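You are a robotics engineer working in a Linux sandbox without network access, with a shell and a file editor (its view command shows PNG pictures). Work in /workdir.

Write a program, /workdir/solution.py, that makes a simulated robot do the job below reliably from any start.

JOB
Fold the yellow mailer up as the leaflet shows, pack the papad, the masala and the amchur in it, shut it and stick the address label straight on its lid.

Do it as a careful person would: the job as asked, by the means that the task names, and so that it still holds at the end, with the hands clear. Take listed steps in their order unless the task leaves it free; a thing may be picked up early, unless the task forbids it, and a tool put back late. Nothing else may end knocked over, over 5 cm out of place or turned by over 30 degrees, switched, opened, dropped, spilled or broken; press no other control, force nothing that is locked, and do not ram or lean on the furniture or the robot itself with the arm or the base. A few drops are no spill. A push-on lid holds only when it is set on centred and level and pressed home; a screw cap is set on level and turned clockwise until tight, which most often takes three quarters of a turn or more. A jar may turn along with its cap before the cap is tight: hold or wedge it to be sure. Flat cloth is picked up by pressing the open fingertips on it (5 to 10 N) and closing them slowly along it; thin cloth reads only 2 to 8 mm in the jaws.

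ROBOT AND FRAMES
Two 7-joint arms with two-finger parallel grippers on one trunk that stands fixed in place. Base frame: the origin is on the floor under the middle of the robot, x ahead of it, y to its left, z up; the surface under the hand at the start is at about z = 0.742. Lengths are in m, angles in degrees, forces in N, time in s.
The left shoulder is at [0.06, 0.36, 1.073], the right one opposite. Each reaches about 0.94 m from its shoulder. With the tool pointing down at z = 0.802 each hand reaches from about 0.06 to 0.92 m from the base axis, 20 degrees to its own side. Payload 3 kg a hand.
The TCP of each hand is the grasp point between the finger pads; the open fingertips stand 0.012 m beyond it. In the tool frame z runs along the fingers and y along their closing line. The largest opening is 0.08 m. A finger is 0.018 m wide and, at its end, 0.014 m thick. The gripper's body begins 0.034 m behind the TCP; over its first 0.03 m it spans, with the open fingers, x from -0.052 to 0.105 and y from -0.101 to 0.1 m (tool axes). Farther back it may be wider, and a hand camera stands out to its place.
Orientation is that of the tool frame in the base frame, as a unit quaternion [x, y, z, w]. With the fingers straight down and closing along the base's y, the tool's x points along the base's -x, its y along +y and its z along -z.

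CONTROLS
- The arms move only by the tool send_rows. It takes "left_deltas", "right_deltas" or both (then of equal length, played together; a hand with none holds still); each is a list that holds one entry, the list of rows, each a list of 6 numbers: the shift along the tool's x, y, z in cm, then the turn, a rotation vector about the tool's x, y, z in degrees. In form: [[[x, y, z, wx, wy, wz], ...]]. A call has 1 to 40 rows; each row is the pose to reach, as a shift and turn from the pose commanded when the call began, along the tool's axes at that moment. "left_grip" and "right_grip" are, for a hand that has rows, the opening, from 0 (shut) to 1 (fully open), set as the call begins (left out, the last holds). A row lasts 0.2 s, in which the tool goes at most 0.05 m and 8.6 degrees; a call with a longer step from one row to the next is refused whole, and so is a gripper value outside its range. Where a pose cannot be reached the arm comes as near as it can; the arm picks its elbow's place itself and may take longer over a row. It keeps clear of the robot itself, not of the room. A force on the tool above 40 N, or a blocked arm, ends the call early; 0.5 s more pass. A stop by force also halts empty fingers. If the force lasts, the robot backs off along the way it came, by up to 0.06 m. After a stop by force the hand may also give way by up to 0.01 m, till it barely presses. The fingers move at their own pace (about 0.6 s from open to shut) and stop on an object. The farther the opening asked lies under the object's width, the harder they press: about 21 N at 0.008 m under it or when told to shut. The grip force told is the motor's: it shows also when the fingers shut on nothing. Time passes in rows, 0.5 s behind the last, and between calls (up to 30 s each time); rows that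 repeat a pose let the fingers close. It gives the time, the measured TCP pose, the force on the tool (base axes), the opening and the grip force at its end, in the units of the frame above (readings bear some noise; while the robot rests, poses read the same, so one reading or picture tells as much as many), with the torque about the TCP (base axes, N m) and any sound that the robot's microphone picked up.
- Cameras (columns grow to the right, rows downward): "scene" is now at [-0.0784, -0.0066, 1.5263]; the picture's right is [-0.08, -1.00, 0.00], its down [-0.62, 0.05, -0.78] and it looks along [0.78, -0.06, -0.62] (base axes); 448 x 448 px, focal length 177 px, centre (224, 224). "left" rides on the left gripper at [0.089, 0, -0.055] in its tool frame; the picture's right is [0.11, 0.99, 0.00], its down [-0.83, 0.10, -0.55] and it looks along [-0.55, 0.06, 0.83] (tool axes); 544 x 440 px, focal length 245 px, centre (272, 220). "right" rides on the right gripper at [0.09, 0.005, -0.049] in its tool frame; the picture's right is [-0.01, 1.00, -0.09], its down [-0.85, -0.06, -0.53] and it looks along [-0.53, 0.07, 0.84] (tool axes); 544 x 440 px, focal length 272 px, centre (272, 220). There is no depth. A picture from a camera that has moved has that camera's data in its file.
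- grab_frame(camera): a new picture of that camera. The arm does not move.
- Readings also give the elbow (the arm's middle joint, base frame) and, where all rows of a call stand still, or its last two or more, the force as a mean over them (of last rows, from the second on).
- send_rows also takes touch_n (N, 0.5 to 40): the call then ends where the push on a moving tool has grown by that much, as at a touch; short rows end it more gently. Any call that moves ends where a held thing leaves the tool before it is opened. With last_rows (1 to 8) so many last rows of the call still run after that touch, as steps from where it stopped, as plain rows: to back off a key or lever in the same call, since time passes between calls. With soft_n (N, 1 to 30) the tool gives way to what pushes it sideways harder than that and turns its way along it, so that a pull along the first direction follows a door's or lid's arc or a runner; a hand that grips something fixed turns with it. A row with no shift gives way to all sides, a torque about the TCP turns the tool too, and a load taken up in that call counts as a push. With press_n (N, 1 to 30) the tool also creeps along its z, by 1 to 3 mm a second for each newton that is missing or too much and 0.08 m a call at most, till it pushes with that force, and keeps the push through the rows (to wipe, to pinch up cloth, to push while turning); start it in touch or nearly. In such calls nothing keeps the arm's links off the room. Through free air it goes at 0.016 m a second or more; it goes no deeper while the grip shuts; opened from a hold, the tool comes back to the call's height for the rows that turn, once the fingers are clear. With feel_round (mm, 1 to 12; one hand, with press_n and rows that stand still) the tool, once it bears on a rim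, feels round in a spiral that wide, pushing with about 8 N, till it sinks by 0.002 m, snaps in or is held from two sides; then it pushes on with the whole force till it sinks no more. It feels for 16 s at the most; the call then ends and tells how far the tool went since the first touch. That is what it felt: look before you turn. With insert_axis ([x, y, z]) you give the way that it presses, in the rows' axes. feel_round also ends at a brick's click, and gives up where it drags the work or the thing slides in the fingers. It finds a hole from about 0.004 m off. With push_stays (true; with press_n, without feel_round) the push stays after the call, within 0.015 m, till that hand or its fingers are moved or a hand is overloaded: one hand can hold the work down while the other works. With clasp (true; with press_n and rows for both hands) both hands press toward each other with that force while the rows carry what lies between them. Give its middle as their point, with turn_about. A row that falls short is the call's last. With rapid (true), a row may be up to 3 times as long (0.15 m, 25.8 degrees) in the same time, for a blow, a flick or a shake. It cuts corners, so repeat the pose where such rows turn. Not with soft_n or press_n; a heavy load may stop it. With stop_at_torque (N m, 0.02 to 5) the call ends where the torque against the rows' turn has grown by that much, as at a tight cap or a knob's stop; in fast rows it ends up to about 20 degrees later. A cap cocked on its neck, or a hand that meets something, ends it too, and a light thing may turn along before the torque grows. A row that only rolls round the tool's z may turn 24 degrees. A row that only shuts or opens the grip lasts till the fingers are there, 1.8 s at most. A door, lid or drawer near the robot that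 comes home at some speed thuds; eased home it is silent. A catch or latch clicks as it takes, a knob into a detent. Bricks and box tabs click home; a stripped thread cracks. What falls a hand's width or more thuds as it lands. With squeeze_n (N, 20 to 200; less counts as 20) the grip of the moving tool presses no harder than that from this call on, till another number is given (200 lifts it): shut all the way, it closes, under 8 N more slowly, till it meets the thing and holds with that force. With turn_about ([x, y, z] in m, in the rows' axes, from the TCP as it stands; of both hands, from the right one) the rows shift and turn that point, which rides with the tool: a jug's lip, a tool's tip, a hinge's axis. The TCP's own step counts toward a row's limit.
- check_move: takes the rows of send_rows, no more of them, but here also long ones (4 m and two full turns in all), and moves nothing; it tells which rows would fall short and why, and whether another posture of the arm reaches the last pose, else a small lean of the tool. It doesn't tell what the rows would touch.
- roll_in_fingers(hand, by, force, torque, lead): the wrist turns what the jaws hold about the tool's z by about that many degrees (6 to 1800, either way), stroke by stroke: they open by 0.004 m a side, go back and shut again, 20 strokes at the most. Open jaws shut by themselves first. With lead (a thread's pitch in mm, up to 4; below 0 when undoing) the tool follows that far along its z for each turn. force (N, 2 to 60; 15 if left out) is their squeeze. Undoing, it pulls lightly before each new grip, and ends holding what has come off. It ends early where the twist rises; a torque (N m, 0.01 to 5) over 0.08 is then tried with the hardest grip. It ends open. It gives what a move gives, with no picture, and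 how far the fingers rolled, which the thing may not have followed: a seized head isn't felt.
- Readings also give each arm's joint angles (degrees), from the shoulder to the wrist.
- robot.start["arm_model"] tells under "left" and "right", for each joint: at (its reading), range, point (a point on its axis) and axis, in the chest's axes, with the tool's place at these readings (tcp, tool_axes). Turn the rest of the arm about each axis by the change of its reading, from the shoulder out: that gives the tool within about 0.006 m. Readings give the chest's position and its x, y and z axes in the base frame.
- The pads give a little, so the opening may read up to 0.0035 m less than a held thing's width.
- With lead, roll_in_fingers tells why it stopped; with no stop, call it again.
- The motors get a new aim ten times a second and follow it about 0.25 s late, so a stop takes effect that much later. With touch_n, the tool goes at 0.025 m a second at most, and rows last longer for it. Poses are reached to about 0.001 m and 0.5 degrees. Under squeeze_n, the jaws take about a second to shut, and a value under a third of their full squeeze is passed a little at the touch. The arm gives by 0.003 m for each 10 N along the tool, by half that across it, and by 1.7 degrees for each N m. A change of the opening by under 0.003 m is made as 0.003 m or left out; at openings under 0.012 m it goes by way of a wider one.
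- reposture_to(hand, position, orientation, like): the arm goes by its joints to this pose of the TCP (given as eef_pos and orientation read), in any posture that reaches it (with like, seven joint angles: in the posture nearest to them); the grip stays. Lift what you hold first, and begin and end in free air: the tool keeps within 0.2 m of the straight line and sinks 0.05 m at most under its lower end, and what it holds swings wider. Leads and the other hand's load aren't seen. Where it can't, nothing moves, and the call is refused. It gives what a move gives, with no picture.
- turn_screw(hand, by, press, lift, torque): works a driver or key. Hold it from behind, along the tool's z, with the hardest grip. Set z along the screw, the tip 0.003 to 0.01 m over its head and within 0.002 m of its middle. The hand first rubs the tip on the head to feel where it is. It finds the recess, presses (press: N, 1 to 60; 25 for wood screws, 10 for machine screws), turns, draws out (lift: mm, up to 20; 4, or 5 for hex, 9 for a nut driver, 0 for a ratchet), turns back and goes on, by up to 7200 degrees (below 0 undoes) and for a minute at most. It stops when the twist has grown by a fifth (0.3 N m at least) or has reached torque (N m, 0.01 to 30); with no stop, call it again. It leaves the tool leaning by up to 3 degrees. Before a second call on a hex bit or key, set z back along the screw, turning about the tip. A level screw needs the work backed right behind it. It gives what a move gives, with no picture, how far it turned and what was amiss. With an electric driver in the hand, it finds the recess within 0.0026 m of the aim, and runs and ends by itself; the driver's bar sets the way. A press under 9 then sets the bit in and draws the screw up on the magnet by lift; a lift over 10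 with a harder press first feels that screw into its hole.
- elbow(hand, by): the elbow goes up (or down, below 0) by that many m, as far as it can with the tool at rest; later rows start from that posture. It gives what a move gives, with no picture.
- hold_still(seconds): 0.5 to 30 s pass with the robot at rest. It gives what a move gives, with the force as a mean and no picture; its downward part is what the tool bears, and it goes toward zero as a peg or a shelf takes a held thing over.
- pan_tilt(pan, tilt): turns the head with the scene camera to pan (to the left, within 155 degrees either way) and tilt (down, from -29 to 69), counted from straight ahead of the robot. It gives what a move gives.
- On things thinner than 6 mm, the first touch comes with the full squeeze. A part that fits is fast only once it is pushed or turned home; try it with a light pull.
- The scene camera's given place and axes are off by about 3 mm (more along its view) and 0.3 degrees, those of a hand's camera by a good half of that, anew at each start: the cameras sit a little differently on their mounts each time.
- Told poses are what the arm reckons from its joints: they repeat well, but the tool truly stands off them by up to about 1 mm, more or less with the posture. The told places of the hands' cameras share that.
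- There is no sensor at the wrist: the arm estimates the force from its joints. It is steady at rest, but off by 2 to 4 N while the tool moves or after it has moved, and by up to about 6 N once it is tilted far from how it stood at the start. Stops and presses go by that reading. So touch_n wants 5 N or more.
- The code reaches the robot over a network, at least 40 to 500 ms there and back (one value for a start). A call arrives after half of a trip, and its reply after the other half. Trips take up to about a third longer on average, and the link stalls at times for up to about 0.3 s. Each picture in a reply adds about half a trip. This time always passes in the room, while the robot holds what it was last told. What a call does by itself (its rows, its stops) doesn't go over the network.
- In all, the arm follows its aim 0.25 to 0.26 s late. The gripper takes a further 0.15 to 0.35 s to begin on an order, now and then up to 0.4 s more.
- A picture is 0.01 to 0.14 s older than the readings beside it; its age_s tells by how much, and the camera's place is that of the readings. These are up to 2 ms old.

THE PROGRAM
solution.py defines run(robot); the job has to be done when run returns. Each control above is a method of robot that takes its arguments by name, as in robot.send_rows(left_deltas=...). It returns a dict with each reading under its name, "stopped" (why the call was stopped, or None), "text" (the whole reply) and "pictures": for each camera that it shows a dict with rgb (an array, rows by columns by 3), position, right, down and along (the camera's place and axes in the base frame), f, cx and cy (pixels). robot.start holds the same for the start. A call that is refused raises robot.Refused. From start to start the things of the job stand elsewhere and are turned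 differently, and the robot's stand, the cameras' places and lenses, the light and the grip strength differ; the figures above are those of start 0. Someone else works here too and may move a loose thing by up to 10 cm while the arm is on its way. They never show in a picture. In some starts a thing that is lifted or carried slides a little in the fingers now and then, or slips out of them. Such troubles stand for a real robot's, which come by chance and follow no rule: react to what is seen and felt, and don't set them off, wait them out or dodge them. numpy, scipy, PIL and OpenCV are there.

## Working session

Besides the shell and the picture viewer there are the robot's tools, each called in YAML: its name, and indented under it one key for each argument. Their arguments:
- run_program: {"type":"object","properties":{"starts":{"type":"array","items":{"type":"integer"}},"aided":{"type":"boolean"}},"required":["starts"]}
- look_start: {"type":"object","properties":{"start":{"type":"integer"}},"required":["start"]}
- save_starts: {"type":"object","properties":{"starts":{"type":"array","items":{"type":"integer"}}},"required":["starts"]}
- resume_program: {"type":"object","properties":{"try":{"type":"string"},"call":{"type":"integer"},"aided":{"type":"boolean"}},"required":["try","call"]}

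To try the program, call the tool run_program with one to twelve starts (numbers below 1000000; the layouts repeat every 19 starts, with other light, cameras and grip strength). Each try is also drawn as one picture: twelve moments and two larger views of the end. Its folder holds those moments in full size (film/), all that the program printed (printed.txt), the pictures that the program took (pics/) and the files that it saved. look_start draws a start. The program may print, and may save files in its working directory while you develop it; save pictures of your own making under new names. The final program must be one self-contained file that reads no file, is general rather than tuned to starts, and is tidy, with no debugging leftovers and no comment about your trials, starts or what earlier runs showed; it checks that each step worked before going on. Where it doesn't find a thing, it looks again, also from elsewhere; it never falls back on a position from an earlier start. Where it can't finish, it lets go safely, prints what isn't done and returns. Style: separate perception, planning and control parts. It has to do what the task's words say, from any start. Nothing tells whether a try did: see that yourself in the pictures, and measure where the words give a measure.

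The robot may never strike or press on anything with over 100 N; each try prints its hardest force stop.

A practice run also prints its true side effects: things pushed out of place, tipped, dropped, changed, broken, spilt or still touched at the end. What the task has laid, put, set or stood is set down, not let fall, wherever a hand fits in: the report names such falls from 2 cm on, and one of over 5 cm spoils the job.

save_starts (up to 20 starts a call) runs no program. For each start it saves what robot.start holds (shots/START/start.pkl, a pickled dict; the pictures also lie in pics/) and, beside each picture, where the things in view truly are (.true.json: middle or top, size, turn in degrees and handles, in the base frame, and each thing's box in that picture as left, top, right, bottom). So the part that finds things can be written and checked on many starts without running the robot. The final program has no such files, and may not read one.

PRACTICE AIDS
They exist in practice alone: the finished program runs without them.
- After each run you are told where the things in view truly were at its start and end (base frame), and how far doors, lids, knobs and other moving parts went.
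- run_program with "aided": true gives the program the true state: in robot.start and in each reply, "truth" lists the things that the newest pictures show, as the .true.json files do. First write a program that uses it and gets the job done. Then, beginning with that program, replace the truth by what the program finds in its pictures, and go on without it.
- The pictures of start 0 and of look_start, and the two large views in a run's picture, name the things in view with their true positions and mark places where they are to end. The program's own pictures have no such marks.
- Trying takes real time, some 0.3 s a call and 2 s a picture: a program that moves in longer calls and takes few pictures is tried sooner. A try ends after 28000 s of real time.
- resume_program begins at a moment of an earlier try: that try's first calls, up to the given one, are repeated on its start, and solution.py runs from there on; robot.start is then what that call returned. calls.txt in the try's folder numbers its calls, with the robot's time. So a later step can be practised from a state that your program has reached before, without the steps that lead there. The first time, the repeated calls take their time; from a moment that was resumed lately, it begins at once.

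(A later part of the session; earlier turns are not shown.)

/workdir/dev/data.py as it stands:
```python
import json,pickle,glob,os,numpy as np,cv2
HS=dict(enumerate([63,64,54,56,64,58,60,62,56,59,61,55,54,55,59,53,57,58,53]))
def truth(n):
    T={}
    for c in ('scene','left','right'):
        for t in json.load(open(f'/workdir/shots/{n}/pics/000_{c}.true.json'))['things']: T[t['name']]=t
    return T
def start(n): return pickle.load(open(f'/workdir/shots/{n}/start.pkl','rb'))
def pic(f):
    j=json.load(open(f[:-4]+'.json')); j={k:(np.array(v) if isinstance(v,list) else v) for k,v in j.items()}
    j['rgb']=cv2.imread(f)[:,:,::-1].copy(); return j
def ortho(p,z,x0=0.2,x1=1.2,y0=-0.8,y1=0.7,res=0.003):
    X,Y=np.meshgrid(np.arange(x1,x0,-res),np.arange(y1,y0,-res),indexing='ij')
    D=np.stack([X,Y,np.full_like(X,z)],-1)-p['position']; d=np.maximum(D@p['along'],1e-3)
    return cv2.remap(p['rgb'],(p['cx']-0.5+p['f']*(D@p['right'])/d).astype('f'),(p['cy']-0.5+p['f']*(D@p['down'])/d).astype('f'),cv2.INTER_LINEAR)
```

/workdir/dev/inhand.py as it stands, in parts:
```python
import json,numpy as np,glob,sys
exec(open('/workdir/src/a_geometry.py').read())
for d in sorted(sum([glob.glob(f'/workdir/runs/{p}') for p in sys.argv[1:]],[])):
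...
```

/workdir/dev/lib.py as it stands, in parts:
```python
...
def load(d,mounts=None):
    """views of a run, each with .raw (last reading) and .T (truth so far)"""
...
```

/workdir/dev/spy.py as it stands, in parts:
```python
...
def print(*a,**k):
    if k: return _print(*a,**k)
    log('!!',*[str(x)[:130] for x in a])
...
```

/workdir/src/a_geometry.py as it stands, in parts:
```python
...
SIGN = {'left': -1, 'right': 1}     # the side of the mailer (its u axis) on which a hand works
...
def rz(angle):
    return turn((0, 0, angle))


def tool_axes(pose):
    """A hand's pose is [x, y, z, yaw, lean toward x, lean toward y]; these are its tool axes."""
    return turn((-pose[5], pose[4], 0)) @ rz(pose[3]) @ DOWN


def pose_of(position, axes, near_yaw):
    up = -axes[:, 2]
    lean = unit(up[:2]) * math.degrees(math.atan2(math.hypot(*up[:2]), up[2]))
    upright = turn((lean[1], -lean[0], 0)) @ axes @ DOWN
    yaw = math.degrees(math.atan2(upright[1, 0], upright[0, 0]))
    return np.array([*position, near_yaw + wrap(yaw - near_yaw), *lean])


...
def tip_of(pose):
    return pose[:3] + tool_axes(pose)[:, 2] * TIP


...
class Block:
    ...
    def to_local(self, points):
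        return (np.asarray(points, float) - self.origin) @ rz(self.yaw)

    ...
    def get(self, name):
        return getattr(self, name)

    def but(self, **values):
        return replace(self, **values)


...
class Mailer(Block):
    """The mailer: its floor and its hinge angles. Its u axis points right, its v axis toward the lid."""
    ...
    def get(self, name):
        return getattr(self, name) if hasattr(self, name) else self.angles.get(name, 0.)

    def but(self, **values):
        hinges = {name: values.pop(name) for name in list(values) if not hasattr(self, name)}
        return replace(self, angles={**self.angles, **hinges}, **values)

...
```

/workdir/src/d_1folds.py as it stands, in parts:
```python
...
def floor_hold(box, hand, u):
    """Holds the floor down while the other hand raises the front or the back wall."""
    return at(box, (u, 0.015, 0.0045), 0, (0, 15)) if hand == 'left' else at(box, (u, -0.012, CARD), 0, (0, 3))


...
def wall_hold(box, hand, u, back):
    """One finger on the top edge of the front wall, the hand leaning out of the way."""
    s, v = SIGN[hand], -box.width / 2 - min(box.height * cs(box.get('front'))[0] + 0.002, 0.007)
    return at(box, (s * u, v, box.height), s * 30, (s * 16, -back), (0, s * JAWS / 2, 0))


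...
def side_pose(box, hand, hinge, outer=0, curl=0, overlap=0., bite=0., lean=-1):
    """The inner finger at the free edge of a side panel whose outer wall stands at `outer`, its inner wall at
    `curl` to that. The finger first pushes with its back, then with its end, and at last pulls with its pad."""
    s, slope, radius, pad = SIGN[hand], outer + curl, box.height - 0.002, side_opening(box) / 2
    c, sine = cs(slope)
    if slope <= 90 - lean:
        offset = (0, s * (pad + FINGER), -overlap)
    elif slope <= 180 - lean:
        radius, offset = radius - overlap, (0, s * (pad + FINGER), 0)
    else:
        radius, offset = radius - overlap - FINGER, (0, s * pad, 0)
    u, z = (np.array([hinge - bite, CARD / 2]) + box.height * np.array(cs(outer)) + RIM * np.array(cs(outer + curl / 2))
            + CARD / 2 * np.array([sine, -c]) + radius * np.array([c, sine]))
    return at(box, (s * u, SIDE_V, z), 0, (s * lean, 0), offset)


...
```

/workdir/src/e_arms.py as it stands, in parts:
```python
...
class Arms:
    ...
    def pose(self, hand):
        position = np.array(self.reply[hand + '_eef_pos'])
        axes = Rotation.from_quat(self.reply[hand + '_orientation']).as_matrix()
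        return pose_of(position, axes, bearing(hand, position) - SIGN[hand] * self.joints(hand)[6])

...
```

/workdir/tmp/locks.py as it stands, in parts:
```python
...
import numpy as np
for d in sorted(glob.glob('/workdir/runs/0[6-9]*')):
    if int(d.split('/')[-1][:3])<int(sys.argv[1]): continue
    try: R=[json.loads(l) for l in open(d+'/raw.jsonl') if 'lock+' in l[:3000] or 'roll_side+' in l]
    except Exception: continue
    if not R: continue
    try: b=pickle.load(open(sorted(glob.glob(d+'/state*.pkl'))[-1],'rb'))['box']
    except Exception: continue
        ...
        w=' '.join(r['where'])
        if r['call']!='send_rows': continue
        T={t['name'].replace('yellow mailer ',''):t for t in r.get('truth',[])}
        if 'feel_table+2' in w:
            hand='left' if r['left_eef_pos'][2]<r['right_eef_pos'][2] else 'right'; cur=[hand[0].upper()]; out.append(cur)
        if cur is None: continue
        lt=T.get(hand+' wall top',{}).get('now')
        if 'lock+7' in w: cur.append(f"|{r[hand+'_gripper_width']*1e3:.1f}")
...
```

```bash
cd /workdir && cat > tmp/lk2.py <<'P'
import sys,json,glob,pickle
exec(open('/workdir/src/a_geometry.py').read())
d='/workdir/runs/'+sys.argv[1].replace('_','_start'); hand={'l':'left','r':'right'}[sys.argv[2]]
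box=Mailer(**pickle.load(open(sorted(glob.glob(d+'/state*.pkl'))[-1],'rb'))['box']); T={}; s=SIGN[hand]; cur=None; n=0
for l in open(d+'/raw.jsonl'):
    r=json.loads(l); F={t['name'].replace('yellow mailer ',''):t for t in r.get('truth',[])}; T.update(F); w=' '.join(r['where'])
    if r['call']!='send_rows': continue
    if 'feel_table+2' in w: cur='left' if r['left_eef_pos'][2]<r['right_eef_pos'][2] else 'right'
    if cur!=hand or not('lock+' in w or 'roll_side+12' in w): continue
    m=T['yellow mailer']; b=box.but(x=m['centre'][0],y=m['centre'][1],yaw=m['yaw'])
    p=pose_of(np.array(r[hand+'_eef_pos']),Rotation.from_quat(r[hand+'_orientation']).as_matrix(),0); t=b.to_local(tip_of(p))*1e3
    f=r[hand+'_force']@rz(b.yaw); g=lambda k:f"{F[k]['now']:.1f}" if k in F else '-'
    print(r['n'],r['where'][-1] if 'clicks' in w else r['where'][0],f"u{s*t[0]-b.length*500:.1f} v{t[1]:.0f} z{t[2]-b.height*1e3+47:.1f} F{s*f[0]:.0f},{f[1]:.0f},{f[2]:.0f} w{r[hand+'_gripper_width']*1e3:.1f}/{r[hand+'_finger_force']:.0f}",'o',g(hand+' outer wall'),'t',g(hand+' wall top'),'i',g(hand+' inner wall'),'f',g('front wall'),'b',g('back wall'),'tilt',m['tilt'] if 'yellow mailer' in F else '-',r.get('heard',''))
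    n+=1
    if n>=int(sys.argv[3]): break
P
python3 tmp/lk2.py 078_43 r 30; echo; python3 tmp/lk2.py 077_36 l 50
```

```text
344 go_+4 u-11.2 v-22 z14.4 F-3,2,1 w28.0/1 o 89.7 t 98.3 i 52.5 f - b - tilt 0 
346 roll_side+18 u-7.8 v-22 z13.8 F-3,3,5 w18.8/28 o 90.3 t 85.2 i 78.4 f 89.7 b 88.2 tilt 0 
347 go_+4 u-7.4 v-23 z11.6 F-3,2,0 w21.0/1 o 88.8 t 86.4 i 77.3 f 89.7 b 88.3 tilt 0 
348 roll_side+18 u-6.1 v-22 z9.7 F-4,1,10 w23.5/6 o 88.8 t 85.5 i 80.0 f 89.7 b 88.4 tilt 0 
349 go_+4 u-8.0 v-23 z9.8 F-0,1,-2 w28.6/1 o 88.6 t 85.0 i 75.2 f 89.7 b 88.4 tilt 0 
350 go_+4 u-11.6 v-23 z11.7 F-0,3,0 w28.6/1 o 88.3 t 85.0 i 70.1 f 89.7 b 88.4 tilt 1 
351 roll_side+18 u-2.9 v-24 z11.9 F-1,3,-1 w9.2/27 o 90.0 t 70.7 i 109.4 f 89.7 b 88.4 tilt 1 
352 go_+4 u-3.8 v-23 z12.0 F-1,3,-1 w13.2/0 o 89.8 t 69.8 i 108.8 f 89.7 b 88.5 tilt 0 
353 roll_side+18 u-1.9 v-24 z4.9 F-1,1,2 w14.0/2 o 89.9 t 69.4 i 109.1 f 89.7 b 88.5 tilt 0 
354 roll_side+18 u-1.9 v-23 z4.6 F3,-9,28 w14.0/3 o 89.9 t 70.4 i 108.2 f 89.7 b 88.5 tilt 0 
355 roll_side+18 u-1.7 v-23 z4.3 F-1,2,1 w14.6/3 o 89.9 t 69.4 i 109.1 f 89.7 b 88.5 tilt 0 
356 roll_side+18 u-0.9 v-23 z4.1 F1,-7,28 w14.6/4 o 89.9 t 69.7 i 108.9 f 89.7 b 88.5 tilt 0 
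357 roll_side+18 u-1.9 v-22 z4.3 F-1,2,1 w14.0/2 o 89.9 t 69.4 i 109.1 f 89.7 b 88.5 tilt 0 
358 roll_side+18 u-2.3 v-23 z4.1 F4,-8,28 w14.0/2 o 89.9 t 70.5 i 108.0 f 89.7 b 88.5 tilt 0 
359 roll_side+18 u-1.5 v-23 z4.7 F-2,1,0 w14.3/3 o 89.9 t 69.4 i 109.0 f 89.7 b 88.5 tilt 0 
360 roll_side+18 u-1.6 v-22 z4.2 F2,-8,28 w14.6/3 o 89.9 t 69.7 i 108.9 f 89.7 b 88.5 tilt 0 
361 roll_side+18 u-1.3 v-22 z5.1 F-2,1,0 w14.6/4 o 89.9 t 69.3 i 109.4 f 89.7 b 88.5 tilt 0 
362 roll_side+18 u-1.7 v-22 z4.2 F3,-5,26 w14.6/4 o 90.1 t 69.4 i 109.4 f 89.7 b 88.5 tilt 0 
363 roll_side+18 u-0.3 v-22 z5.3 F-2,2,0 w14.0/2 o 89.9 t 72.2 i 107.9 f 89.7 b 88.5 tilt 0 
364 roll_side+18 u-0.7 v-22 z1.6 F1,-3,19 w14.6/4 o 89.6 t 95.0 i 85.3 f 89.7 b 89.2 tilt 0 click

290 go_+6 u-12.5 v-23 z16.5 F4,1,-1 w28.8/1 o 90.1 t 21.1 i 127.7 f 83.3 b - tilt 0 
291 go_+6 u-12.3 v-24 z16.0 F3,2,1 w27.5/2 o 90.4 t 20.8 i 129.0 f 82.9 b - tilt 0 
293 roll_side+18 u-3.7 v-23 z13.4 F6,3,3 w9.0/22 o 90.5 t 55.3 i 123.1 f 87.9 b - tilt 0 
294 go_+6 u-4.4 v-23 z12.8 F0,2,-1 w12.5/4 o 90.4 t 51.4 i 122.0 f 87.7 b - tilt 0 
295 roll_side+18 u-1.9 v-23 z8.7 F-6,1,3 w12.5/4 o 90.5 t 57.3 i 121.3 f 87.7 b - tilt 0 
296 roll_side+18 u-1.9 v-23 z5.8 F3,-2,27 w12.8/4 o 90.4 t 60.4 i 118.4 f 87.6 b - tilt 0 
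297 roll_side+18 u-1.8 v-23 z5.9 F-3,2,-1 w12.8/4 o 90.4 t 61.3 i 118.3 f 87.6 b - tilt 0 
298 roll_side+18 u-1.9 v-23 z5.1 F6,-1,26 w13.1/6 o 90.4 t 64.7 i 114.8 f 87.5 b - tilt 0 
299 roll_side+18 u-1.7 v-23 z5.5 F-1,1,-0 w11.8/25 o 90.3 t 63.1 i 116.6 f 87.5 b - tilt 0 
300 roll_side+18 u-0.8 v-23 z5.5 F10,-1,27 w11.8/25 o 90.4 t 63.0 i 116.7 f 87.4 b - tilt 0 
301 go_+6 u-2.4 v-23 z5.8 F-1,2,-1 w16.6/0 o 90.2 t 58.9 i 117.1 f 87.3 b - tilt 0 
302 go_+6 u-8.3 v-23 z12.1 F3,2,-3 w17.3/3 o 90.0 t 54.5 i 114.2 f 87.4 b - tilt 2 
303 roll_side+18 u-3.6 v-23 z11.6 F2,2,-4 w9.0/26 o 90.5 t 58.6 i 120.9 f 88.0 b - tilt 2 
304 go_+6 u-4.2 v-22 z12.8 F1,1,-1 w12.5/2 o 90.4 t 53.7 i 120.5 f 87.9 b - tilt 0 
305 roll_side+18 u-1.6 v-23 z6.9 F-1,1,2 w12.5/3 o 90.4 t 59.1 i 120.0 f 87.8 b - tilt 0 
306 roll_side+18 u-2.1 v-22 z4.9 F6,-2,27 w13.4/5 o 90.4 t 68.6 i 109.9 f 87.5 b - tilt 0 
307 roll_side+18 u-1.4 v-23 z6.2 F0,2,-2 w12.8/4 o 90.1 t 67.1 i 112.8 f 87.6 b - tilt 0 
308 roll_side+18 u-1.0 v-23 z4.5 F12,-1,25 w12.5/25 o 90.4 t 71.6 i 108.5 f 87.5 b - tilt 0 
309 go_+6 u-0.8 v-22 z4.9 F0,1,-2 w17.6/0 o 89.8 t 66.2 i 110.5 f 87.5 b - tilt 0 
310 go_+6 u-6.6 v-23 z13.5 F-1,1,-1 w17.6/0 o 89.5 t 56.4 i 111.3 f 87.5 b - tilt 0 
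311 roll_side+18 u-3.2 v-22 z12.9 F3,3,-1 w9.0/28 o 90.4 t 60.3 i 119.3 f 87.4 b - tilt 0 
312 go_+6 u-5.2 v-24 z13.0 F0,0,-1 w13.1/1 o 90.0 t 57.9 i 115.6 f 87.2 b - tilt 0 
313 roll_side+18 u-1.6 v-22 z5.8 F-2,0,-0 w13.1/1 o 90.4 t 61.5 i 118.0 f 87.2 b - tilt 0 
314 roll_side+18 u-0.8 v-22 z4.9 F8,-3,26 w11.8/28 o 90.4 t 70.3 i 109.8 f 87.1 b - tilt 0 
315 go_+6 u-3.2 v-22 z5.1 F-0,1,-2 w16.6/1 o 89.7 t 64.7 i 110.2 f 86.9 b - tilt 0 
316 go_+6 u-6.4 v-23 z12.9 F3,2,-3 w16.3/2 o 89.6 t 59.8 i 110.7 f 86.6 b - tilt 2 
317 roll_side+18 u-3.1 v-23 z12.4 F2,3,-2 w9.0/28 o 90.4 t 61.3 i 118.3 f 88.0 b - tilt 2 
318 go_+6 u-4.9 v-22 z12.7 F-2,2,-1 w14.1/0 o 89.9 t 58.1 i 114.6 f 87.4 b - tilt 0 
319 roll_side+18 u-2.1 v-22 z5.9 F-1,2,-1 w14.1/0 o 90.3 t 60.6 i 117.4 f 87.2 b - tilt 0 
320 roll_side+18 u-3.2 v-22 z4.9 F9,-2,26 w15.4/9 o 90.4 t 68.8 i 107.6 f 86.9 b - tilt 0 
321 roll_side+18 u-1.1 v-22 z5.0 F-2,1,-2 w13.1/3 o 90.0 t 69.0 i 111.0 f 87.0 b - tilt 0 
322 roll_side+18 u-1.0 v-22 z6.2 F-2,2,-2 w12.5/28 o 90.1 t 67.6 i 112.4 f 87.0 b - tilt 0 
323 roll_side+18 u-0.8 v-22 z5.1 F8,0,23 w12.2/28 o 90.4 t 67.5 i 112.4 f 87.0 b - tilt 0 
324 go_+6 u-2.9 v-22 z5.3 F-1,2,0 w17.0/1 o 89.9 t 60.9 i 113.8 f 86.5 b - tilt 0 
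325 go_+6 u-7.1 v-24 z12.0 F4,1,-3 w16.6/2 o 89.6 t 59.2 i 110.7 f 86.5 b - tilt 2 
326 roll_side+18 u-3.9 v-23 z12.1 F3,1,-1 w9.0/28 o 90.4 t 61.2 i 118.4 f 87.1 b - tilt 2 
327 go_+6 u-4.4 v-22 z12.6 F-1,-0,-0 w13.4/1 o 90.0 t 59.1 i 115.8 f 87.1 b - tilt 1 
328 roll_side+18 u-2.4 v-23 z6.6 F-2,1,-2 w13.4/1 o 90.4 t 59.6 i 118.7 f 87.1 b - tilt 0 
329 roll_side+18 u-3.3 v-23 z5.0 F8,-3,26 w14.7/7 o 90.4 t 69.3 i 107.9 f 86.8 b - tilt 0 
330 roll_side+18 u-2.1 v-23 z5.7 F-0,1,-2 w13.4/2 o 90.3 t 61.7 i 117.6 f 86.8 b - tilt 0 
331 roll_side+18 u-2.2 v-23 z4.7 F7,-2,24 w14.7/5 o 90.4 t 69.0 i 109.3 f 86.6 b - tilt 0 
332 roll_side+18 u-0.6 v-22 z5.4 F1,0,-2 w12.5/2 o 90.2 t 66.7 i 113.2 f 86.6 b - tilt 0 
333 roll_side+18 u-1.7 v-22 z4.4 F8,-3,23 w14.1/6 o 90.4 t 74.2 i 104.8 f 86.5 b - tilt 0 
334 roll_side+18 u-0.5 v-22 z5.9 F-0,2,-2 w13.1/3 o 90.0 t 72.1 i 108.0 f 86.5 b - tilt 0 
335 roll_side+18 u-1.4 v-22 z3.6 F9,-3,25 w14.1/7 o 90.4 t 79.5 i 99.9 f 86.4 b - tilt 0 click
```

```bash
cd /workdir && ls runs/079_start57/pics/*.png | tail -42 | xargs -n1 basename | tr '\n' ' '; rm -f tmp/a.png; python3 - <<'P'
import glob,cv2,numpy as np
F=sorted(glob.glob('/workdir/runs/079_start57/pics/*.png'))
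G=[f for f in F if 'scene' not in f]
i=[k for k,f in enumerate(G) if int(f.split('/')[-1][:3])>420][0]
sel=G[i-2:i+2]; print(sel)
I=[cv2.imread(f) for f in sel]
cv2.imwrite('/workdir/tmp/a.png',np.vstack([np.hstack(I[:2]),np.hstack(I[2:])]))
P
```

```text
261_left.png 262_right.png 263_scene.png 275_left.png 276_right.png 277_scene.png 279_left.png 280_right.png 281_scene.png 288_left.png 289_right.png 290_scene.png 488_left.png 489_right.png 490_scene.png 491_left.png 492_right.png 493_scene.png 496_left.png 497_right.png 498_scene.png 505_left.png 506_right.png 507_scene.png 523_left.png 524_right.png 525_scene.png 526_left.png 527_right.png 528_scene.png 531_left.png 532_right.png 533_scene.png 540_left.png 541_right.png 542_scene.png 556_left.png 557_right.png 558_scene.png 559_left.png 560_right.png 561_scene.png ['/workdir/runs/079_start57/pics/288_left.png', '/workdir/runs/079_start57/pics/289_right.png', '/workdir/runs/079_start57/pics/488_left.png', '/workdir/runs/079_start57/pics/489_right.png']
```

View /workdir/tmp/a.png

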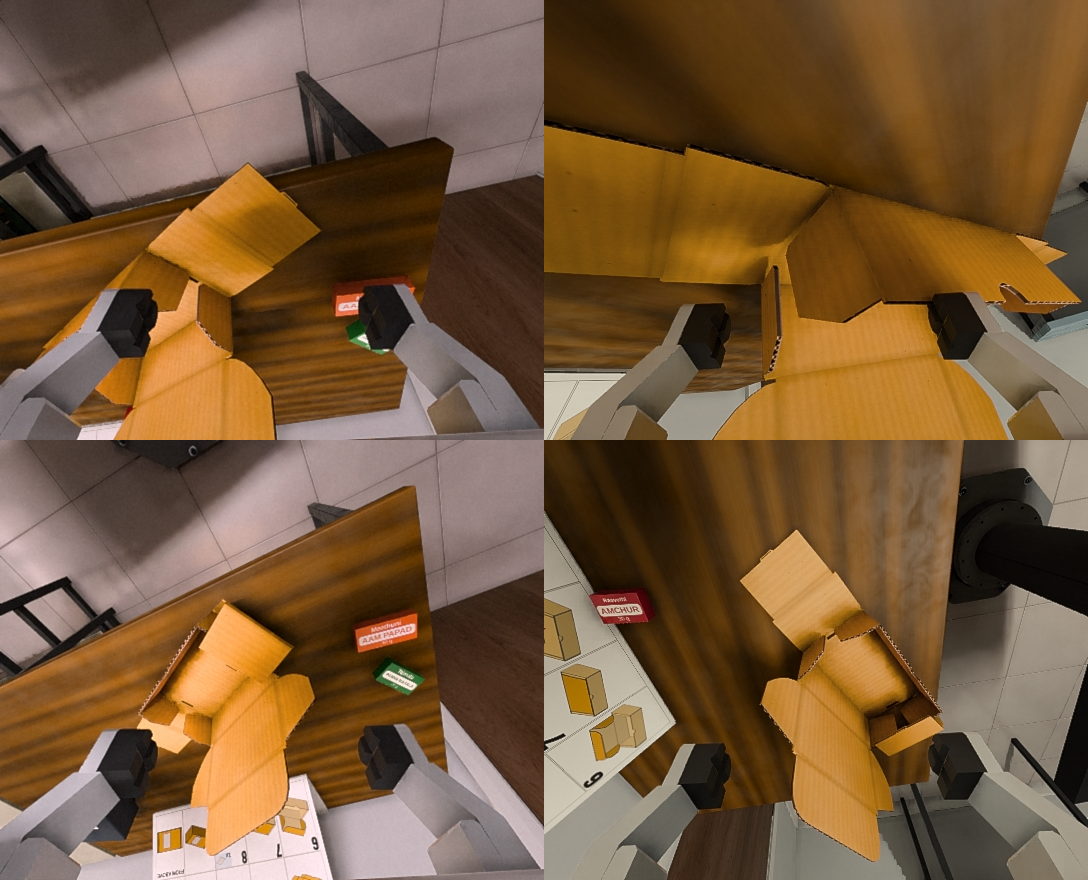

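```bash
cd /workdir && sed -n 60,273p src/b_fit.py; cat tmp/pq.py | head -30; cat dev/lib.py | head -40
```

```text
def plane_grid(low, high, cell):
    axes = [np.arange(a, b, cell) for a, b in zip(low, high)]
    return np.stack(np.meshgrid(*axes, indexing='ij'), -1)


def slab_corners(model):
    """The corners of all slabs: first those of one face, then those of the other."""
    slabs = model.slabs().values()
    return np.vstack([outline + side * half for side in (1, -1) for outline, half in slabs])


def first_hit(slabs, eye, points):
    """For each slab and point, where the ray from the eye meets the slab (1 is at the point)."""
    rays, hits = points - eye, []
    for outline, half in slabs:
        sides = rays @ np.cross(outline - eye, np.roll(outline, -1, 0) - eye).T
        reach = (outline[0] - eye) @ half / (rays @ half + 1e-15)
        hits.append(np.where((np.all(sides > 0, -1) | np.all(sides < 0, -1)) & (reach > 0), reach, np.inf))
    return np.array(hits)


class Contour:
    """Points along the edges that one view shows of a model: its silhouette, and other edges that are no creases."""

    def __init__(self, model, view, spacing, only=None):
        self.view = view
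        names, slabs = np.array(list(model.slabs())), list(model.slabs().values())
        sizes = [len(outline) for outline, _ in slabs]
        middle = np.vstack([outline for outline, _ in slabs])
        follower = np.concatenate([np.roll(np.arange(n), -1) + at - n for n, at in zip(sizes, np.cumsum(sizes))])
        counts = (np.linalg.norm(middle[follower] - middle, axis=1) / spacing).astype(int)
        start = np.repeat(np.arange(len(middle)), counts)
        end, slab = follower[start], np.repeat(np.arange(len(slabs)), sizes)[start]
        share = np.concatenate([(np.arange(n) + 0.5) / max(n, 1) for n in counts])[:, None]
        half = np.array([half for _, half in slabs])[slab]
        along = unit(middle[end] - middle[start])
        points = middle[start] + share * (middle[end] - middle[start])
        to_eye = unit(view.eye - points)
        cut = (cdist(points, points) + (slab[:, None] == slab)).min(1) > 0.55 * spacing
        facing = np.sum(unit(half) * to_eye, 1)
        side = np.sign(facing)
        points = points + side[:, None] * half
        beyond = 0.004 * unit(np.cross(along, to_eye)) * side[:, None]
        hits = first_hit(slabs, view.eye, np.array([points + share * beyond for share in (-0.5, 0.3, 1)]))
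        hits[slab, :, np.arange(len(slab))] = np.inf
        inside, outside = hits[:, 0].min(0), hits[:, 1:].min((0, 1))
        keep = view.shows(points) & (np.abs(facing) > 0.12) & (inside > 1) & (np.isinf(outside) | cut & (outside > 1))
        if only is not None:
            keep &= np.isin(names[slab], only)
        other_face = len(middle) * (side < 0)
        self.start, self.end = (start + other_face)[keep], (end + other_face)[keep]
        self.share, self.facing, self.names = share[keep], side[keep, None], names[slab][keep]
        self.points, self.beyond = points[keep], beyond[keep]

    def pixels(self, corners, nudge=0, further=0):
        return self.view.pixels(corners[self.start] + (self.share + further) * (corners[self.end] - corners[self.start]),
                                nudge)

    def match(self, corners, tone, reach):
        """Looks across each edge point for a drop in tone. Returns pixels, normals, offsets and weights."""
        at = self.pixels(corners)
        along = unit(self.pixels(corners, further=0.01) - at)
        normal = np.c_[-along[:, 1], along[:, 0]] * self.facing
        steps = np.arange(-2.5 * reach - 2, 2.5 * reach + 2.01, 0.5)
        line = at[:, None] + steps[:, None] * normal[:, None]
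        colours = np.mean([self.view.sample(line + k * along[:, None]) for k in (-1.2, 0, 1.2)], 0)
        drop, steps = np.maximum(tone(self.view, colours), 0), steps[2:-2]
        peak = np.zeros_like(drop, bool)
        peak[:, 1:-1] = (drop[:, 1:-1] > drop[:, :-2]) & (drop[:, 1:-1] >= drop[:, 2:])
        before, after = np.roll(drop, 1, 1), np.roll(drop, -1, 1)
        place = steps + 0.25 * peak * (after - before) / (2 * drop - before - after + 1e-9)
        votes = peak * drop ** 3 / (1 + drop ** 3) * np.sqrt(drop / (drop.max(1, keepdims=True) + 1e-9))
        votes = votes * np.exp(-0.5 * (place / reach) ** 2)
        return at, normal, (votes * place).sum(1) / (votes.sum(1) + 1e-9), votes.max(1)


def fit_edges(model, spreads, views, tone, reaches=(8, 5, 3, 2, 1.3, 1, 1), spacing=0.005, only=None, mounts=()):
    """Moves the values named in `spreads` till the model's edges lie on those in the views.

    The mounts of the cameras named in `mounts` are corrected too, in place.
    Returns the model and, for each slab, how well each of its visible edge points was found (0 to 1).
    """
    names, spread = list(spreads), np.array(list(spreads.values()))
    moved = np.zeros(len(names) + 6 * len(mounts))
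    for reach in reaches:
        corners = slab_corners(model)
        varied = [slab_corners(model.but(**{name: model.get(name) + 0.01 * spreads[name]})) for name in names]
        normal_matrix, pull, found = np.eye(len(moved)), -moved, {}
        for view in views:
            contour = Contour(model, view, spacing, only)
            if not len(contour.start):
                continue
            at, normal, offset, weight = contour.match(corners, tone, reach)
            changed = [contour.pixels(other) for other in varied]
            for camera in mounts:
                changed += [contour.pixels(corners, nudge * (camera == view.camera))
                            for nudge in np.diag(0.01 * MOUNT_SPREAD)]
            slope = np.sum((np.array(changed) - at) * normal, -1) / 0.01
            normal_matrix += slope * weight @ slope.T / (reach + 1) ** 2
            pull += slope * weight @ offset / (reach + 1) ** 2
            for name in set(contour.names):
                found.setdefault(name, []).extend(weight[contour.names == name])
        step = np.linalg.solve(normal_matrix, pull)
        moved += step
        model = model.but(**{name: model.get(name) + by for name, by in zip(names, step[:len(names)] * spread)})
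        for camera, by in zip(mounts, step[len(names):].reshape(-1, 6)):
            next(view for view in views if view.camera == camera).mount[:] += by * MOUNT_SPREAD
    return model, found


def quality(found, least=40):
    weights = sum(found.values(), [])
    return sum(weights) / max(len(weights), least)


def falls(values):
    return values[:, :-4] - values[:, 4:]


def card_tone(rgb):
    return np.maximum(np.minimum(rgb[..., 0], rgb[..., 1]) - 0.65 * rgb[..., 2], 0) + 15


def blank_edge(view, colours):
    tone = card_tone(colours) + 0.3 * colours[..., 1]
    return falls(tone) / (0.1 * tone.mean(1, keepdims=True))


def find_blank(view, guess, spreads):
    """Searches a view for the flat blank at any place and turn. Returns it and the quality of the match."""
    cell, half = 0.005, 64
    grid = plane_grid((0.0, -0.95), (1.3, 0.75), cell)
    points = lift(grid, guess.z + CARD)
    slope = np.stack(np.gradient(cv2.GaussianBlur(np.log(card_tone(view.colours(points))), (0, 0), 1)), -1)
    slope *= (view.shows(points) / (np.linalg.norm(slope, axis=-1) + 0.08))[..., None]
    slope = cv2.GaussianBlur(slope.astype(np.float32), (0, 0), 2)
    tries = []
    for yaw in range(0, 360, 6):
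        shape = np.zeros((2 * half + 1,) * 2, np.float32)
        for outline, _ in guess.but(x=0, y=0, yaw=yaw).slabs().values():
            cv2.fillConvexPoly(shape, np.round(outline[:, 1::-1] / cell + half).astype(np.int32), 1)
        score = cv2.matchTemplate(slope, np.stack(np.gradient(shape), -1), cv2.TM_CCORR)
        row, column = np.unravel_index(score.argmax(), score.shape)
        tries.append((score.max(), *grid[row + half, column + half], wrap(yaw)))
    fits = [fit_edges(guess.but(x=x, y=y, yaw=yaw), spreads, [view], blank_edge)
            for _, x, y, yaw in sorted(tries)[-4:]]
    return max(((model, quality(found, 200)) for model, found in fits), key=lambda fit: fit[1])


SPRINGY = ['front', 'back', 'lid', 'flap'] + [f'{side}_{part}' for side in HANDS for part in ('front_ear', 'back_ear', 'wing')]


def card_edge(view, colours):
    yellow = np.maximum(colours[..., :2].min(-1) - colours[..., 2], 0) + 30
    return np.maximum(blank_edge(view, colours), falls(yellow) / (0.2 * yellow.mean(1, keepdims=True)))


def search_place(box, views, reach=0.112, swing=36):
    """The place, within a distance and a turn of where the mailer was, at which its outline shows best."""
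    shifts = lift(plane_grid((-reach, -reach), (reach + 1e-4,) * 2, 0.008).reshape(-1, 1, 2), 0)
    turns, scores = np.arange(-swing, swing + 1, 4), 0
    for view in views:
        contour = Contour(box, view, 0.012)
        pairs = contour.points + np.array([-2, 2])[:, None, None, None] * contour.beyond - box.origin
        tones = (np.log(card_tone(view.colours(pairs @ rz(angle).T + box.origin + shifts)) + 20) for angle in turns)
        scores += np.array([np.clip(inner - outer, -0.5, 0.5).sum(-1) for inner, outer in tones])
    angle, shift = np.unravel_index(scores.argmax(), scores.shape)
    return box.but(x=box.x + shifts[shift, 0, 0], y=box.y + shifts[shift, 0, 1], yaw=box.yaw + turns[angle])


def any_edge(view, colours):
    return np.linalg.norm(falls(colours), axis=-1) / (0.06 * np.linalg.norm(colours.mean(1, keepdims=True), axis=-1) + 3)


def panel_quality(box, views, name):
    """How well the edges show of a panel and of all that hangs on it."""
    corners, panels = slab_corners(box), box.carried_by(name)
    weights = np.concatenate([Contour(box, view, 0.005, panels).match(corners, any_edge, 1.5)[3] for view in views])
    return (weights.sum() + 4) / (len(weights) + 10)


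def fit_mailer(box, views, loose=()):
    """Fits the mailer's place and hinges. Those named in `loose` are searched for if they are not where they should be."""
    spreads = dict(x=0.005, y=0.005, yaw=3, **dict.fromkeys(SPRINGY, 4))
    box, found = fit_edges(box, spreads, views, card_edge, (5, 3, 2, 1.3, 1))
    for name in loose:
        if panel_quality(box, views, name) < 0.58:
            turned = [box.but(**{name: angle}) for angle in range(0, 111, 5)]
            box, found = fit_mailer(max(turned, key=lambda model: panel_quality(model, views, name)), views)
    return box, found


def lid_is_shut(box, views):
    """Whether the top of the box is one plain face, with no edge or gap across it."""
    half = np.array([box.length / 2 - 0.018, box.width / 2 - 0.008])
    points, roughness = box.to_base(lift(plane_grid(-half, half, 0.002), box.height + 0.002)), []
    for view in views:
        colours = cv2.GaussianBlur(view.colours(points), (0, 0), 1)
        slope = np.linalg.norm(np.gradient(colours, axis=(0, 1)), axis=(0, -1)) / (np.linalg.norm(colours, axis=-1) + 1)
        roughness.append(np.percentile(slope * view.shows(points), 97))
    return np.median(roughness) < 0.08


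def find_open_lid(box, views):
    """The mailer with its lid at the angle at which the tuck flap shows best."""
    turned = [box.but(lid=angle) for angle in range(0, 73, 3)]
    return fit_mailer(max(turned, key=lambda model: panel_quality(model, views, 'flap')), views)[0]


def follow_mailer(box, views, loose):
    """Finds the mailer again, even if it has been moved. Returns it and the quality of the match."""
    fits = [fit_mailer(guess, views, loose) for guess in (box, search_place(box, views))]
    return max(((model, quality(found, 150)) for model, found in fits), key=lambda fit: fit[1])
exec(open('/workdir/dev/trk.py').read())
for run in sys.argv[1:]:
    o=[]
    for n,w,views,prior,e,t,A,T in tracks(run):
        if not e: continue
        b,f=fit_mailer(t,views)
        o+=[f'{short(k)}{b.get(k):.0f}:{panel_quality(b,views,k)*100:.0f}' for k in e]
    print(run,*o)
import sys,glob,time; sys.path.insert(0,'/workdir/dev')
from data import *
for f in sorted(glob.glob('/workdir/src/[a-d]_*.py')): exec(compile(open(f).read(),f,'exec'))
def true_mailer(n):
    m=truth(n)['yellow mailer']; return Mailer(*m['centre'][:2],m['foot_top_z'][0],m['yaw'],*m['size'][:2],HS[n]/1000)
def diff(a,b): return ' '.join(f'{k[0]}{(getattr(a,k)-getattr(b,k))*1000:+.1f}' for k in ('x','y','z','length','width','height'))+f' yaw{wrap(a.yaw-b.yaw):+.1f}'
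def draw(view,models,scale=2,tone=None,rot=True,spacing=0.005):
    im=cv2.resize(view.rgb[:,:,::-1],None,fx=scale,fy=scale,interpolation=cv2.INTER_CUBIC).clip(0,255).astype('u1')
    for m in models:
        c=Contour(m,view,spacing)
        if not len(c.start): continue
        at=c.pixels(slab_corners(m)); w=c.match(slab_corners(m),tone,1)[3] if tone else np.ones(len(at))
        for p,k in zip(at,w): cv2.circle(im,tuple(np.int32(np.round((p+0.5)*scale-0.5))),1,(255,255,0) if k>0.4 else (255,0,255),-1)
    return im if view.camera=='scene' or not rot else im[::-1,::-1].copy()
def sheet(ims,cols,f='/workdir/tmp/a.png'):
    H=max(i.shape[0] for i in ims);W=max(i.shape[1] for i in ims); M=np.zeros((-(-len(ims)//cols)*H,cols*W,3),np.uint8)
    for k,i in enumerate(ims): M[k//cols*H:k//cols*H+i.shape[0],k%cols*W:k%cols*W+i.shape[1]]=i if i.ndim==3 else i[...,None]
    cv2.imwrite(f,M)
def load(d,mounts=None):
    """views of a run, each with .raw (last reading) and .T (truth so far)"""
    mounts={c:np.zeros(6) for c in ('left','right','scene')} if mounts is None else mounts
    fs=sorted([f for f in glob.glob(d+'/pics/*.png') if '/000_' not in f],key=lambda f:int(os.path.basename(f).split('_')[0])); out=[]; T={}
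    for l in open(d+'/raw.jsonl'):
        r=json.loads(l); fresh={t['name'].replace('yellow mailer ',''):t for t in r.get('truth',[])}; T={**T,**fresh}
        if 'left_eef_pos' in r: last=r
        if r['call']=='grab_frame' and fs:
            f=fs.pop(0); c=f[:-4].split('_')[-1]
            poses={h:pose_of(np.array(last[h+'_eef_pos']),Rotation.from_quat(last[h+'_orientation']).as_matrix(),0) for h in HANDS}
            v=View(c,pic(f),mounts[c],np.vstack([hand_balls(poses[h],last[h+'_gripper_width']) for h in HANDS])); v.raw=last; v.T=T; v.fresh=fresh; v.where=r['where']; v.n=r['n']; v.poses=poses; out.append(v)
    return out
def survey_dir(n): return glob.glob(f'/workdir/runs/06[123]_start{n}')[0]
def tblock(t): return Block(*t['centre'][:2],t['foot_top_z'][0],t['yaw'],*t['size'])
def surveyed(n):
    m,k=pickle.load(open('/workdir/tmp/cal.pkl','rb'))[n]; return Mailer(**m),load(survey_dir(n),k)
```

```bash
cd /workdir && cat > tmp/edge.py <<'P'
import sys,json,glob,pickle
exec(open('/workdir/src/a_geometry.py').read())
rows=[]
for d in sorted(glob.glob('/workdir/runs/0[7-9]*')):
    if int(d.split('/')[-1][:3])<int(sys.argv[1]): continue
    try: box=Mailer(**pickle.load(open(sorted(glob.glob(d+'/state*.pkl'))[-1],'rb'))['box']); R=[json.loads(l) for l in open(d+'/raw.jsonl') if 'feel_' in l]
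    except Exception: continue
    for r in R:
        w=' '.join(r['where'])
        if sys.argv[2] not in w or r['call']!='send_rows': continue
        if 'feel_table+2' in w:
            hand='left' if r['left_eef_pos'][2]<r['right_eef_pos'][2] else 'right'; rows.append([d.split('/')[-1].replace('start','')+hand[0]])
        p=pose_of(np.array(r[hand+'_eef_pos']),Rotation.from_quat(r[hand+'_orientation']).as_matrix(),0); f=r[hand+'_force']@rz(box.yaw)
        low=min((tip_of(p)+tool_axes(p)@(x,y*(r[hand+'_gripper_width']/2+0.014),0))[2] for x in (0,) for y in (SIGN[hand],))
        if 'feel_table+6' not in w: rows[-1].append(f"{(low-box.z)*1e3:.1f}/{np.hypot(*f[:2]):.0f},{f[2]:.0f}")
print('; '.join(' '.join(r) for r in rows))
P
python3 tmp/edge.py 74 roll_side
```

```text
074_28l -0.6/5,10 -0.4/6,2 -0.3/11,4; 074_28r -0.5/2,8 -0.0/5,1; 074_32l -0.1/6,7 0.4/5,0 0.4/9,1; 074_32r -0.4/1,7 0.2/5,1; 074_34l -0.0/3,8 0.2/2,-1 -0.1/7,1; 074_34r -0.3/2,9 -0.1/6,1; 074_38l -3.4/1,1 0.6/8,4; 074_38r -0.2/3,5 0.1/6,-2; 074_39l 0.1/3,9 0.3/4,1; 074_39r -0.4/3,8 0.1/2,0 -0.3/6,1; 074_4l -0.4/3,10 -0.2/4,0; 074_4r 0.1/3,9 -0.2/5,2; 074_44l -0.1/3,9 -0.2/4,0; 074_44r -0.0/3,9 -0.1/3,0 -0.0/7,0; 074_46l -0.6/2,7 -0.4/3,-0; 074_46r -0.5/2,12 -0.5/4,3 -0.3/7,4; 074_50l -0.5/2,5 0.4/5,-1 0.5/10,0; 074_50r -0.5/2,10 -0.4/3,1 -0.4/7,2; 074_54l -0.1/5,9 -0.1/3,-1 0.1/9,-0; 074_54r 0.3/5,10 0.6/3,1; 074_56l -0.1/2,9 -0.1/5,-2; 074_56r -0.3/2,10 -0.2/1,1; 077_21l -0.3/2,7 0.0/2,-2 0.1/6,2; 077_21r -0.6/1,9 -0.2/3,4; 077_30l -1.4/3,6 -1.4/4,2 -1.3/8,2; 077_30r -1.0/2,8 -1.0/5,4; 077_36l -0.2/4,8 -0.3/8,-0; 077_36r -0.1/8,7 0.2/3,-0 -0.3/5,1; 077_4l -0.5/3,9 -0.0/4,1 -0.1/8,0; 077_4r 0.1/6,11 -0.0/4,2; 077_43l -1.0/4,7 -1.0/5,0 -1.2/9,2; 077_43r -1.0/1,7 -0.3/2,-0; 078_26l -0.3/2,7 -0.3/7,2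; 078_26r -0.1/3,7 0.1/2,-1 0.1/5,-0; 078_36l -0.3/3,9 -0.3/6,-2; 078_36r -0.3/6,10 -0.2/4,-3 0.1/7,-2; 078_4l -0.4/3,8 0.1/4,1; 078_4r 0.0/4,5 0.5/4,-0; 078_43l -1.2/3,6 -0.9/6,0; 078_43r -0.7/2,7 -0.3/2,-0 -0.5/4,-0; 080_57l -3.6/2,0 0.1/4,2; 080_57r -0.4/3,7 0.9/2,-0; 080_58l -0.7/3,9 -0.5/5,1; 080_58r -0.5/2,7 -0.2/4,1; 080_67l -1.9/2,4 -1.6/5,1 -1.5/10,1; 080_67r -0.7/3,8 -0.8/2,-1 -0.6/8,-1; 080_68l -0.3/3,8 -0.2/5,2; 080_68r -0.2/3,7 0.2/2,-0 -0.2/7,2; 080_69l -0.3/3,7 -0.1/3,-1 0.3/8,-0; 080_69r -0.2/3,8 1.2/4,0 0.4/9,5; 080_70l -0.2/3,8 0.2/5,0 -0.1/8,4; 080_70r -0.8/2,8 -0.4/2,1 -0.4/6,2
```

```bash
cd /workdir && python3 dev/calls.py 080_69 230 237 lr | cut -c1-170; grep -h -o '"stopped": "[^"]*"' runs/080_start69/raw.jsonl runs/080_start57/raw.jsonl | cut -c1-330; cat dev/kin.py | head -60; cat dev/trk.py | head -30
```

```text
L/2 95.3 W/2 51.5 H 54.1
230 roll_side+11 l:-81.4,-22.2,48.1 F1,0,1 w43.9/0 r:101.5,-38.2,46.4 F5,-4,21 w79.8/1 f=80 lbe=90 lfe=90 li=99 lo=90 lt=14 rbe=80 rfe=83
231 roll_side+11 l:-81.9,-23.0,28.8 F1,-1,1 w44.2/1 r:101.4,-38.2,46.4 F5,-3,21 w79.8/1 li=124 lo=88 lt=12
232 roll_side+12 l:-83.6,-20.5,25.0 F-0,2,-1 w28.6/3 r:100.4,-37.5,46.1 F1,0,5 w79.8/1 M-2,4 t0 f=78 li=130 lo=90 lt=17 STOP
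233 roll_side+12 l:-82.8,-21.4,24.6 F-3,2,6 w28.6/3 r:101.4,-37.3,46.4 F2,0,4 w79.6/0 M-1,4 t0
234 roll_side+15 l:-82.6,-21.4,24.2 F-3,3,5 w28.9/4 r:101.3,-33.4,46.6 F5,-3,4 w79.6/0 M-1,6 t0
235 clicks+3 l:-91.6,-20.3,21.9 F-5,2,5 w9.1/27 r:101.2,-32.7,46.6 F3,-1,6 w79.6/1 M-1,6 t0 li=123 lt=55
236 lock+12 l:-90.9,-21.2,21.6 F-0,2,4 w12.2/5 r:100.9,-32.4,46.7 F3,-1,6 w79.8/0 M-1,6 t0 li=121 lt=53
237 clicks+3 l:-95.3,-21.2,17.6 F6,1,8 w12.2/5 r:100.7,-32.0,47.0 F-1,1,5 w79.8/2 M-3,6 t0 lt=58
"stopped": "stopped in row 16 (left hand): the force on the tool changed by as much as was asked; the commanded pose now lies on the row's line, as far along as the tool got"
"stopped": "stopped in row 5 (left hand): the held thing left the tool; the commanded pose is now the measured one"
"stopped": "stopped in row 5 (left hand): the held thing left the tool; the commanded pose is now the measured one"
"stopped": "stopped in row 8 (right hand): the held thing left the tool; the commanded pose is now the measured one"
"stopped": "stopped in row 16 (right hand): the force on the tool changed by as much as was asked; the commanded pose now lies on the row's line, as far along as the tool got"
"stopped": "stopped in row 2 (right hand): the force on the tool passed its limit at 40 N (the readings are from after the stop); the commanded pose is now the measured one"
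"stopped": "stopped in row 7 (right hand): the held thing left the tool; the commanded pose is now the measured one"
"stopped": "stopped in row 1 (right hand): the force on the tool passed its limit at 46 N (the readings are from after the stop); the commanded pose is now the measured one"
import pickle, numpy as np, math
from scipy.spatial.transform import Rotation as Rot
from base import ori, to_q, rz, TIP
AM = pickle.load(open('/workdir/shots/0/start.pkl','rb'))['arm_model']
def rod(a,t):
    K=np.array([[0,-a[2],a[1]],[a[2],0,-a[0]],[-a[1],a[0],0]]); return np.eye(3)+math.sin(t)*K+(1-math.cos(t))*K@K
def fk(h,j):
    m=AM[h]; R=np.eye(3); t=np.array([0,0,1.0731]); pts=[];axs=[]
    for i in range(7):
        p=np.array(m['point'][i]);a=np.array(m['axis'][i]);a/=np.linalg.norm(a)
        pts.append(R@p+t);axs.append(R@a)
        Ri=rod(a,math.radians(j[i]-m['at'][i])); t=t+R@(p-Ri@p); R=R@Ri
    return R@np.array(m['tcp'])+t, R@np.array(m['tool_axes']).T, np.array(pts), np.array(axs)
def ik(h,j,p,R,it=12,w=np.ones(7),j0=None,k=0):
    j=np.array(j,float); rg=np.array(AM[h]['range'])
    for _ in range(it):
        P,Q,pts,axs=fk(h,j)
        e=np.r_[p-P,Rot.from_matrix(R@Q.T).as_rotvec()]
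        if np.abs(e).max()<2e-4: break
        J=np.vstack([np.cross(axs,P-pts).T,axs.T])*w
        Ji=J.T@np.linalg.inv(J@J.T+1e-4*np.eye(6))
        d=w*(Ji@e)
        if k: d+=(np.eye(7)-Ji@J)@np.radians(j0-j)*k
        j=np.clip(j+np.degrees(d)*min(1,0.3/np.abs(d).max()),rg[:,0],rg[:,1])
    return j, np.abs(e).max()

def grid(lo,hi,s=0.01):
    g=np.stack(np.meshgrid(*[np.linspace(a,b,max(1,int(math.ceil((b-a)/s))+1)) for a,b in zip(lo,hi)],indexing='ij'),-1).reshape(-1,3)
    on=(np.isclose(g,lo)|np.isclose(g,hi)).any(1); return g[on]
def seg(a,b,n=8): return np.linspace(a,b,n)
HANDP={'body':(grid([-0.012,-0.090,-0.10],[0.012,0.090,-0.044]),0.010),
 'belly':(grid([-0.012,-0.075,-0.085],[0.012,0.075,-0.075]),0.014),
 'box':(grid([-0.052,-0.017,-0.082],[-0.03,0.017,-0.044]),0.0),
 'cam':(np.array([[0.094,0,-0.063]]),0.02),
 'brk':(seg([0.03,0,-0.09],[0.09,0,-0.065]),0.007),
 'l7':(seg([0,0,-0.13],[0,0,-0.2]),0.045),
 'pilot':(seg([0,0,-0.135],[-0.035,-0.035,-0.128]),0.022)}
def fingers(w):
    o=[]
    for s in (1,-1):
        f=np.vstack([grid([-0.009,0,-0.005],[0.009,0.014,0.0127],0.005),grid([-0.01,0.012,-0.034],[0.01,0.026,-0.02],0.005),grid([-0.0095,0.012,-0.013],[0.0095,0.02,-0.012],0.005)])
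        f[:,1]=(f[:,1]+w/2)*s; o.append(f)
    return np.vstack(o)
def parts(h,j,w=None):
    p,R,pts,axs=fk(h,j)
    o={k:(v@R.T+p,r) for k,(v,r) in HANDP.items()}
    top=p-R[:,2]*0.207
    o['l6']=(np.vstack([seg(top-R[:,2]*0.01,pts[5])]),0.05)
    f=axs[4]*np.sign(axs[4]@(pts[5]-pts[3]))
    o['l5']=(seg(pts[5]-f*0.36,pts[5]-f*0.22),0.055)
    for nm,sg in (('l5a',SG[h]),):
        o[nm]=(np.vstack([seg(pts[5]+sg*axs[5]*0.075-f*0.0,pts[5]+sg*axs[5]*0.06-f*0.2)]),0.035)
        o[nm+'h']=(seg(pts[5],pts[5]+sg*axs[5]*0.075),0.052)
    o['l5m']=(seg(pts[5]-f*0.22,pts[5]),0.052)
    if w is not None: o['fing']=(fingers(w)@R.T+p,0)
    return o
SG={'left':-1,'right':-1}
from scipy.spatial.distance import cdist
def pairs(A,B): return {(a,b):cdist(A[a][0],B[b][0]).min()-A[a][1]-B[b][1] for a in A for b in B}
exec(open('/workdir/dev/lib.py').read())
ANGLE={'front wall':'front','back wall':'back','lid':'lid','tuck flap':'flap'}
for h_ in HANDS: ANGLE.update({f'{h_} {a}':f'{h_}_{b}' for a,b in (('outer wall','outer'),('wall top','rim'),('inner wall','inner'),('front ear','front_ear'),('back ear','back_ear'),('lid wing','wing'))})
def short(k): return ''.join(w[0] for w in k.split('_')) if '_' in k else k[:2]
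_s=start(0); ARMS={h:ArmModel(_s['arm_model'][h],_s['chest position']) for h in HANDS}
def tracks(run,only=None):
    """yields (n, where, views, prior, expected, truth pose+angles, fresh angle names)"""
    d='/workdir/runs/'+run.replace('_','_start'); R=[json.loads(l) for l in open(d+'/raw.jsonl')]
    fs=sorted([f for f in glob.glob(d+'/pics/*.png') if '/000_' not in f],key=lambda f:int(os.path.basename(f).split('_')[0])); P=dict(zip([r['n'] for r in R if r['call']=='grab_frame'],fs))
    f=open(d+'/tracks.pkl','rb')
    while 1:
        try: n0,n1,prior,e,box,mounts=pickle.load(f)
        except EOFError: return
        if only and n1 not in only or n0+1 not in P or n0>=len(R): continue
        last=[r for r in R[:n0] if 'left_eef_pos' in r][-1]
        balls=np.vstack([hand_balls(pose_of(np.array(last[h+'_eef_pos']),Rotation.from_quat(last[h+'_orientation']).as_matrix(),0),last[h+'_gripper_width']) for h in HANDS]+[ARMS[h].balls(np.array(last[h+'_joint angles'])) for h in HANDS])
        views=[View(P[n][:-4].split('_')[-1],pic(P[n]),mounts[P[n][:-4].split('_')[-1]],balls) for n in range(n0+1,n1+1) if n in P]
        T={t['name'].replace('yellow mailer ',''):t for r in R[n0:n1] for t in r.get('truth',[])}; prior=Mailer(**prior); A={ANGLE[k]:T[k]['now'] for k in ANGLE if k in T}
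        t=prior.but(**e).but(**A)
        if 'yellow mailer' in T: m=T['yellow mailer']; t=t.but(x=m['centre'][0],y=m['centre'][1],yaw=m['yaw'])
        else:
            k=[k for k in ('front wall','back wall','left outer wall','right outer wall') if k in T]
            if k: dd=np.mean([np.array(T[q]['centre'])-t.slabs()[ANGLE[q]][0].mean(0) for q in k],0); t=t.but(x=t.x+dd[0],y=t.y+dd[1])
        yield n1,'/'.join(w.split('+')[0].replace('fold_','') for w in R[n0]['where'] if not w.startswith('track')),views,prior,e,t,A,T
```

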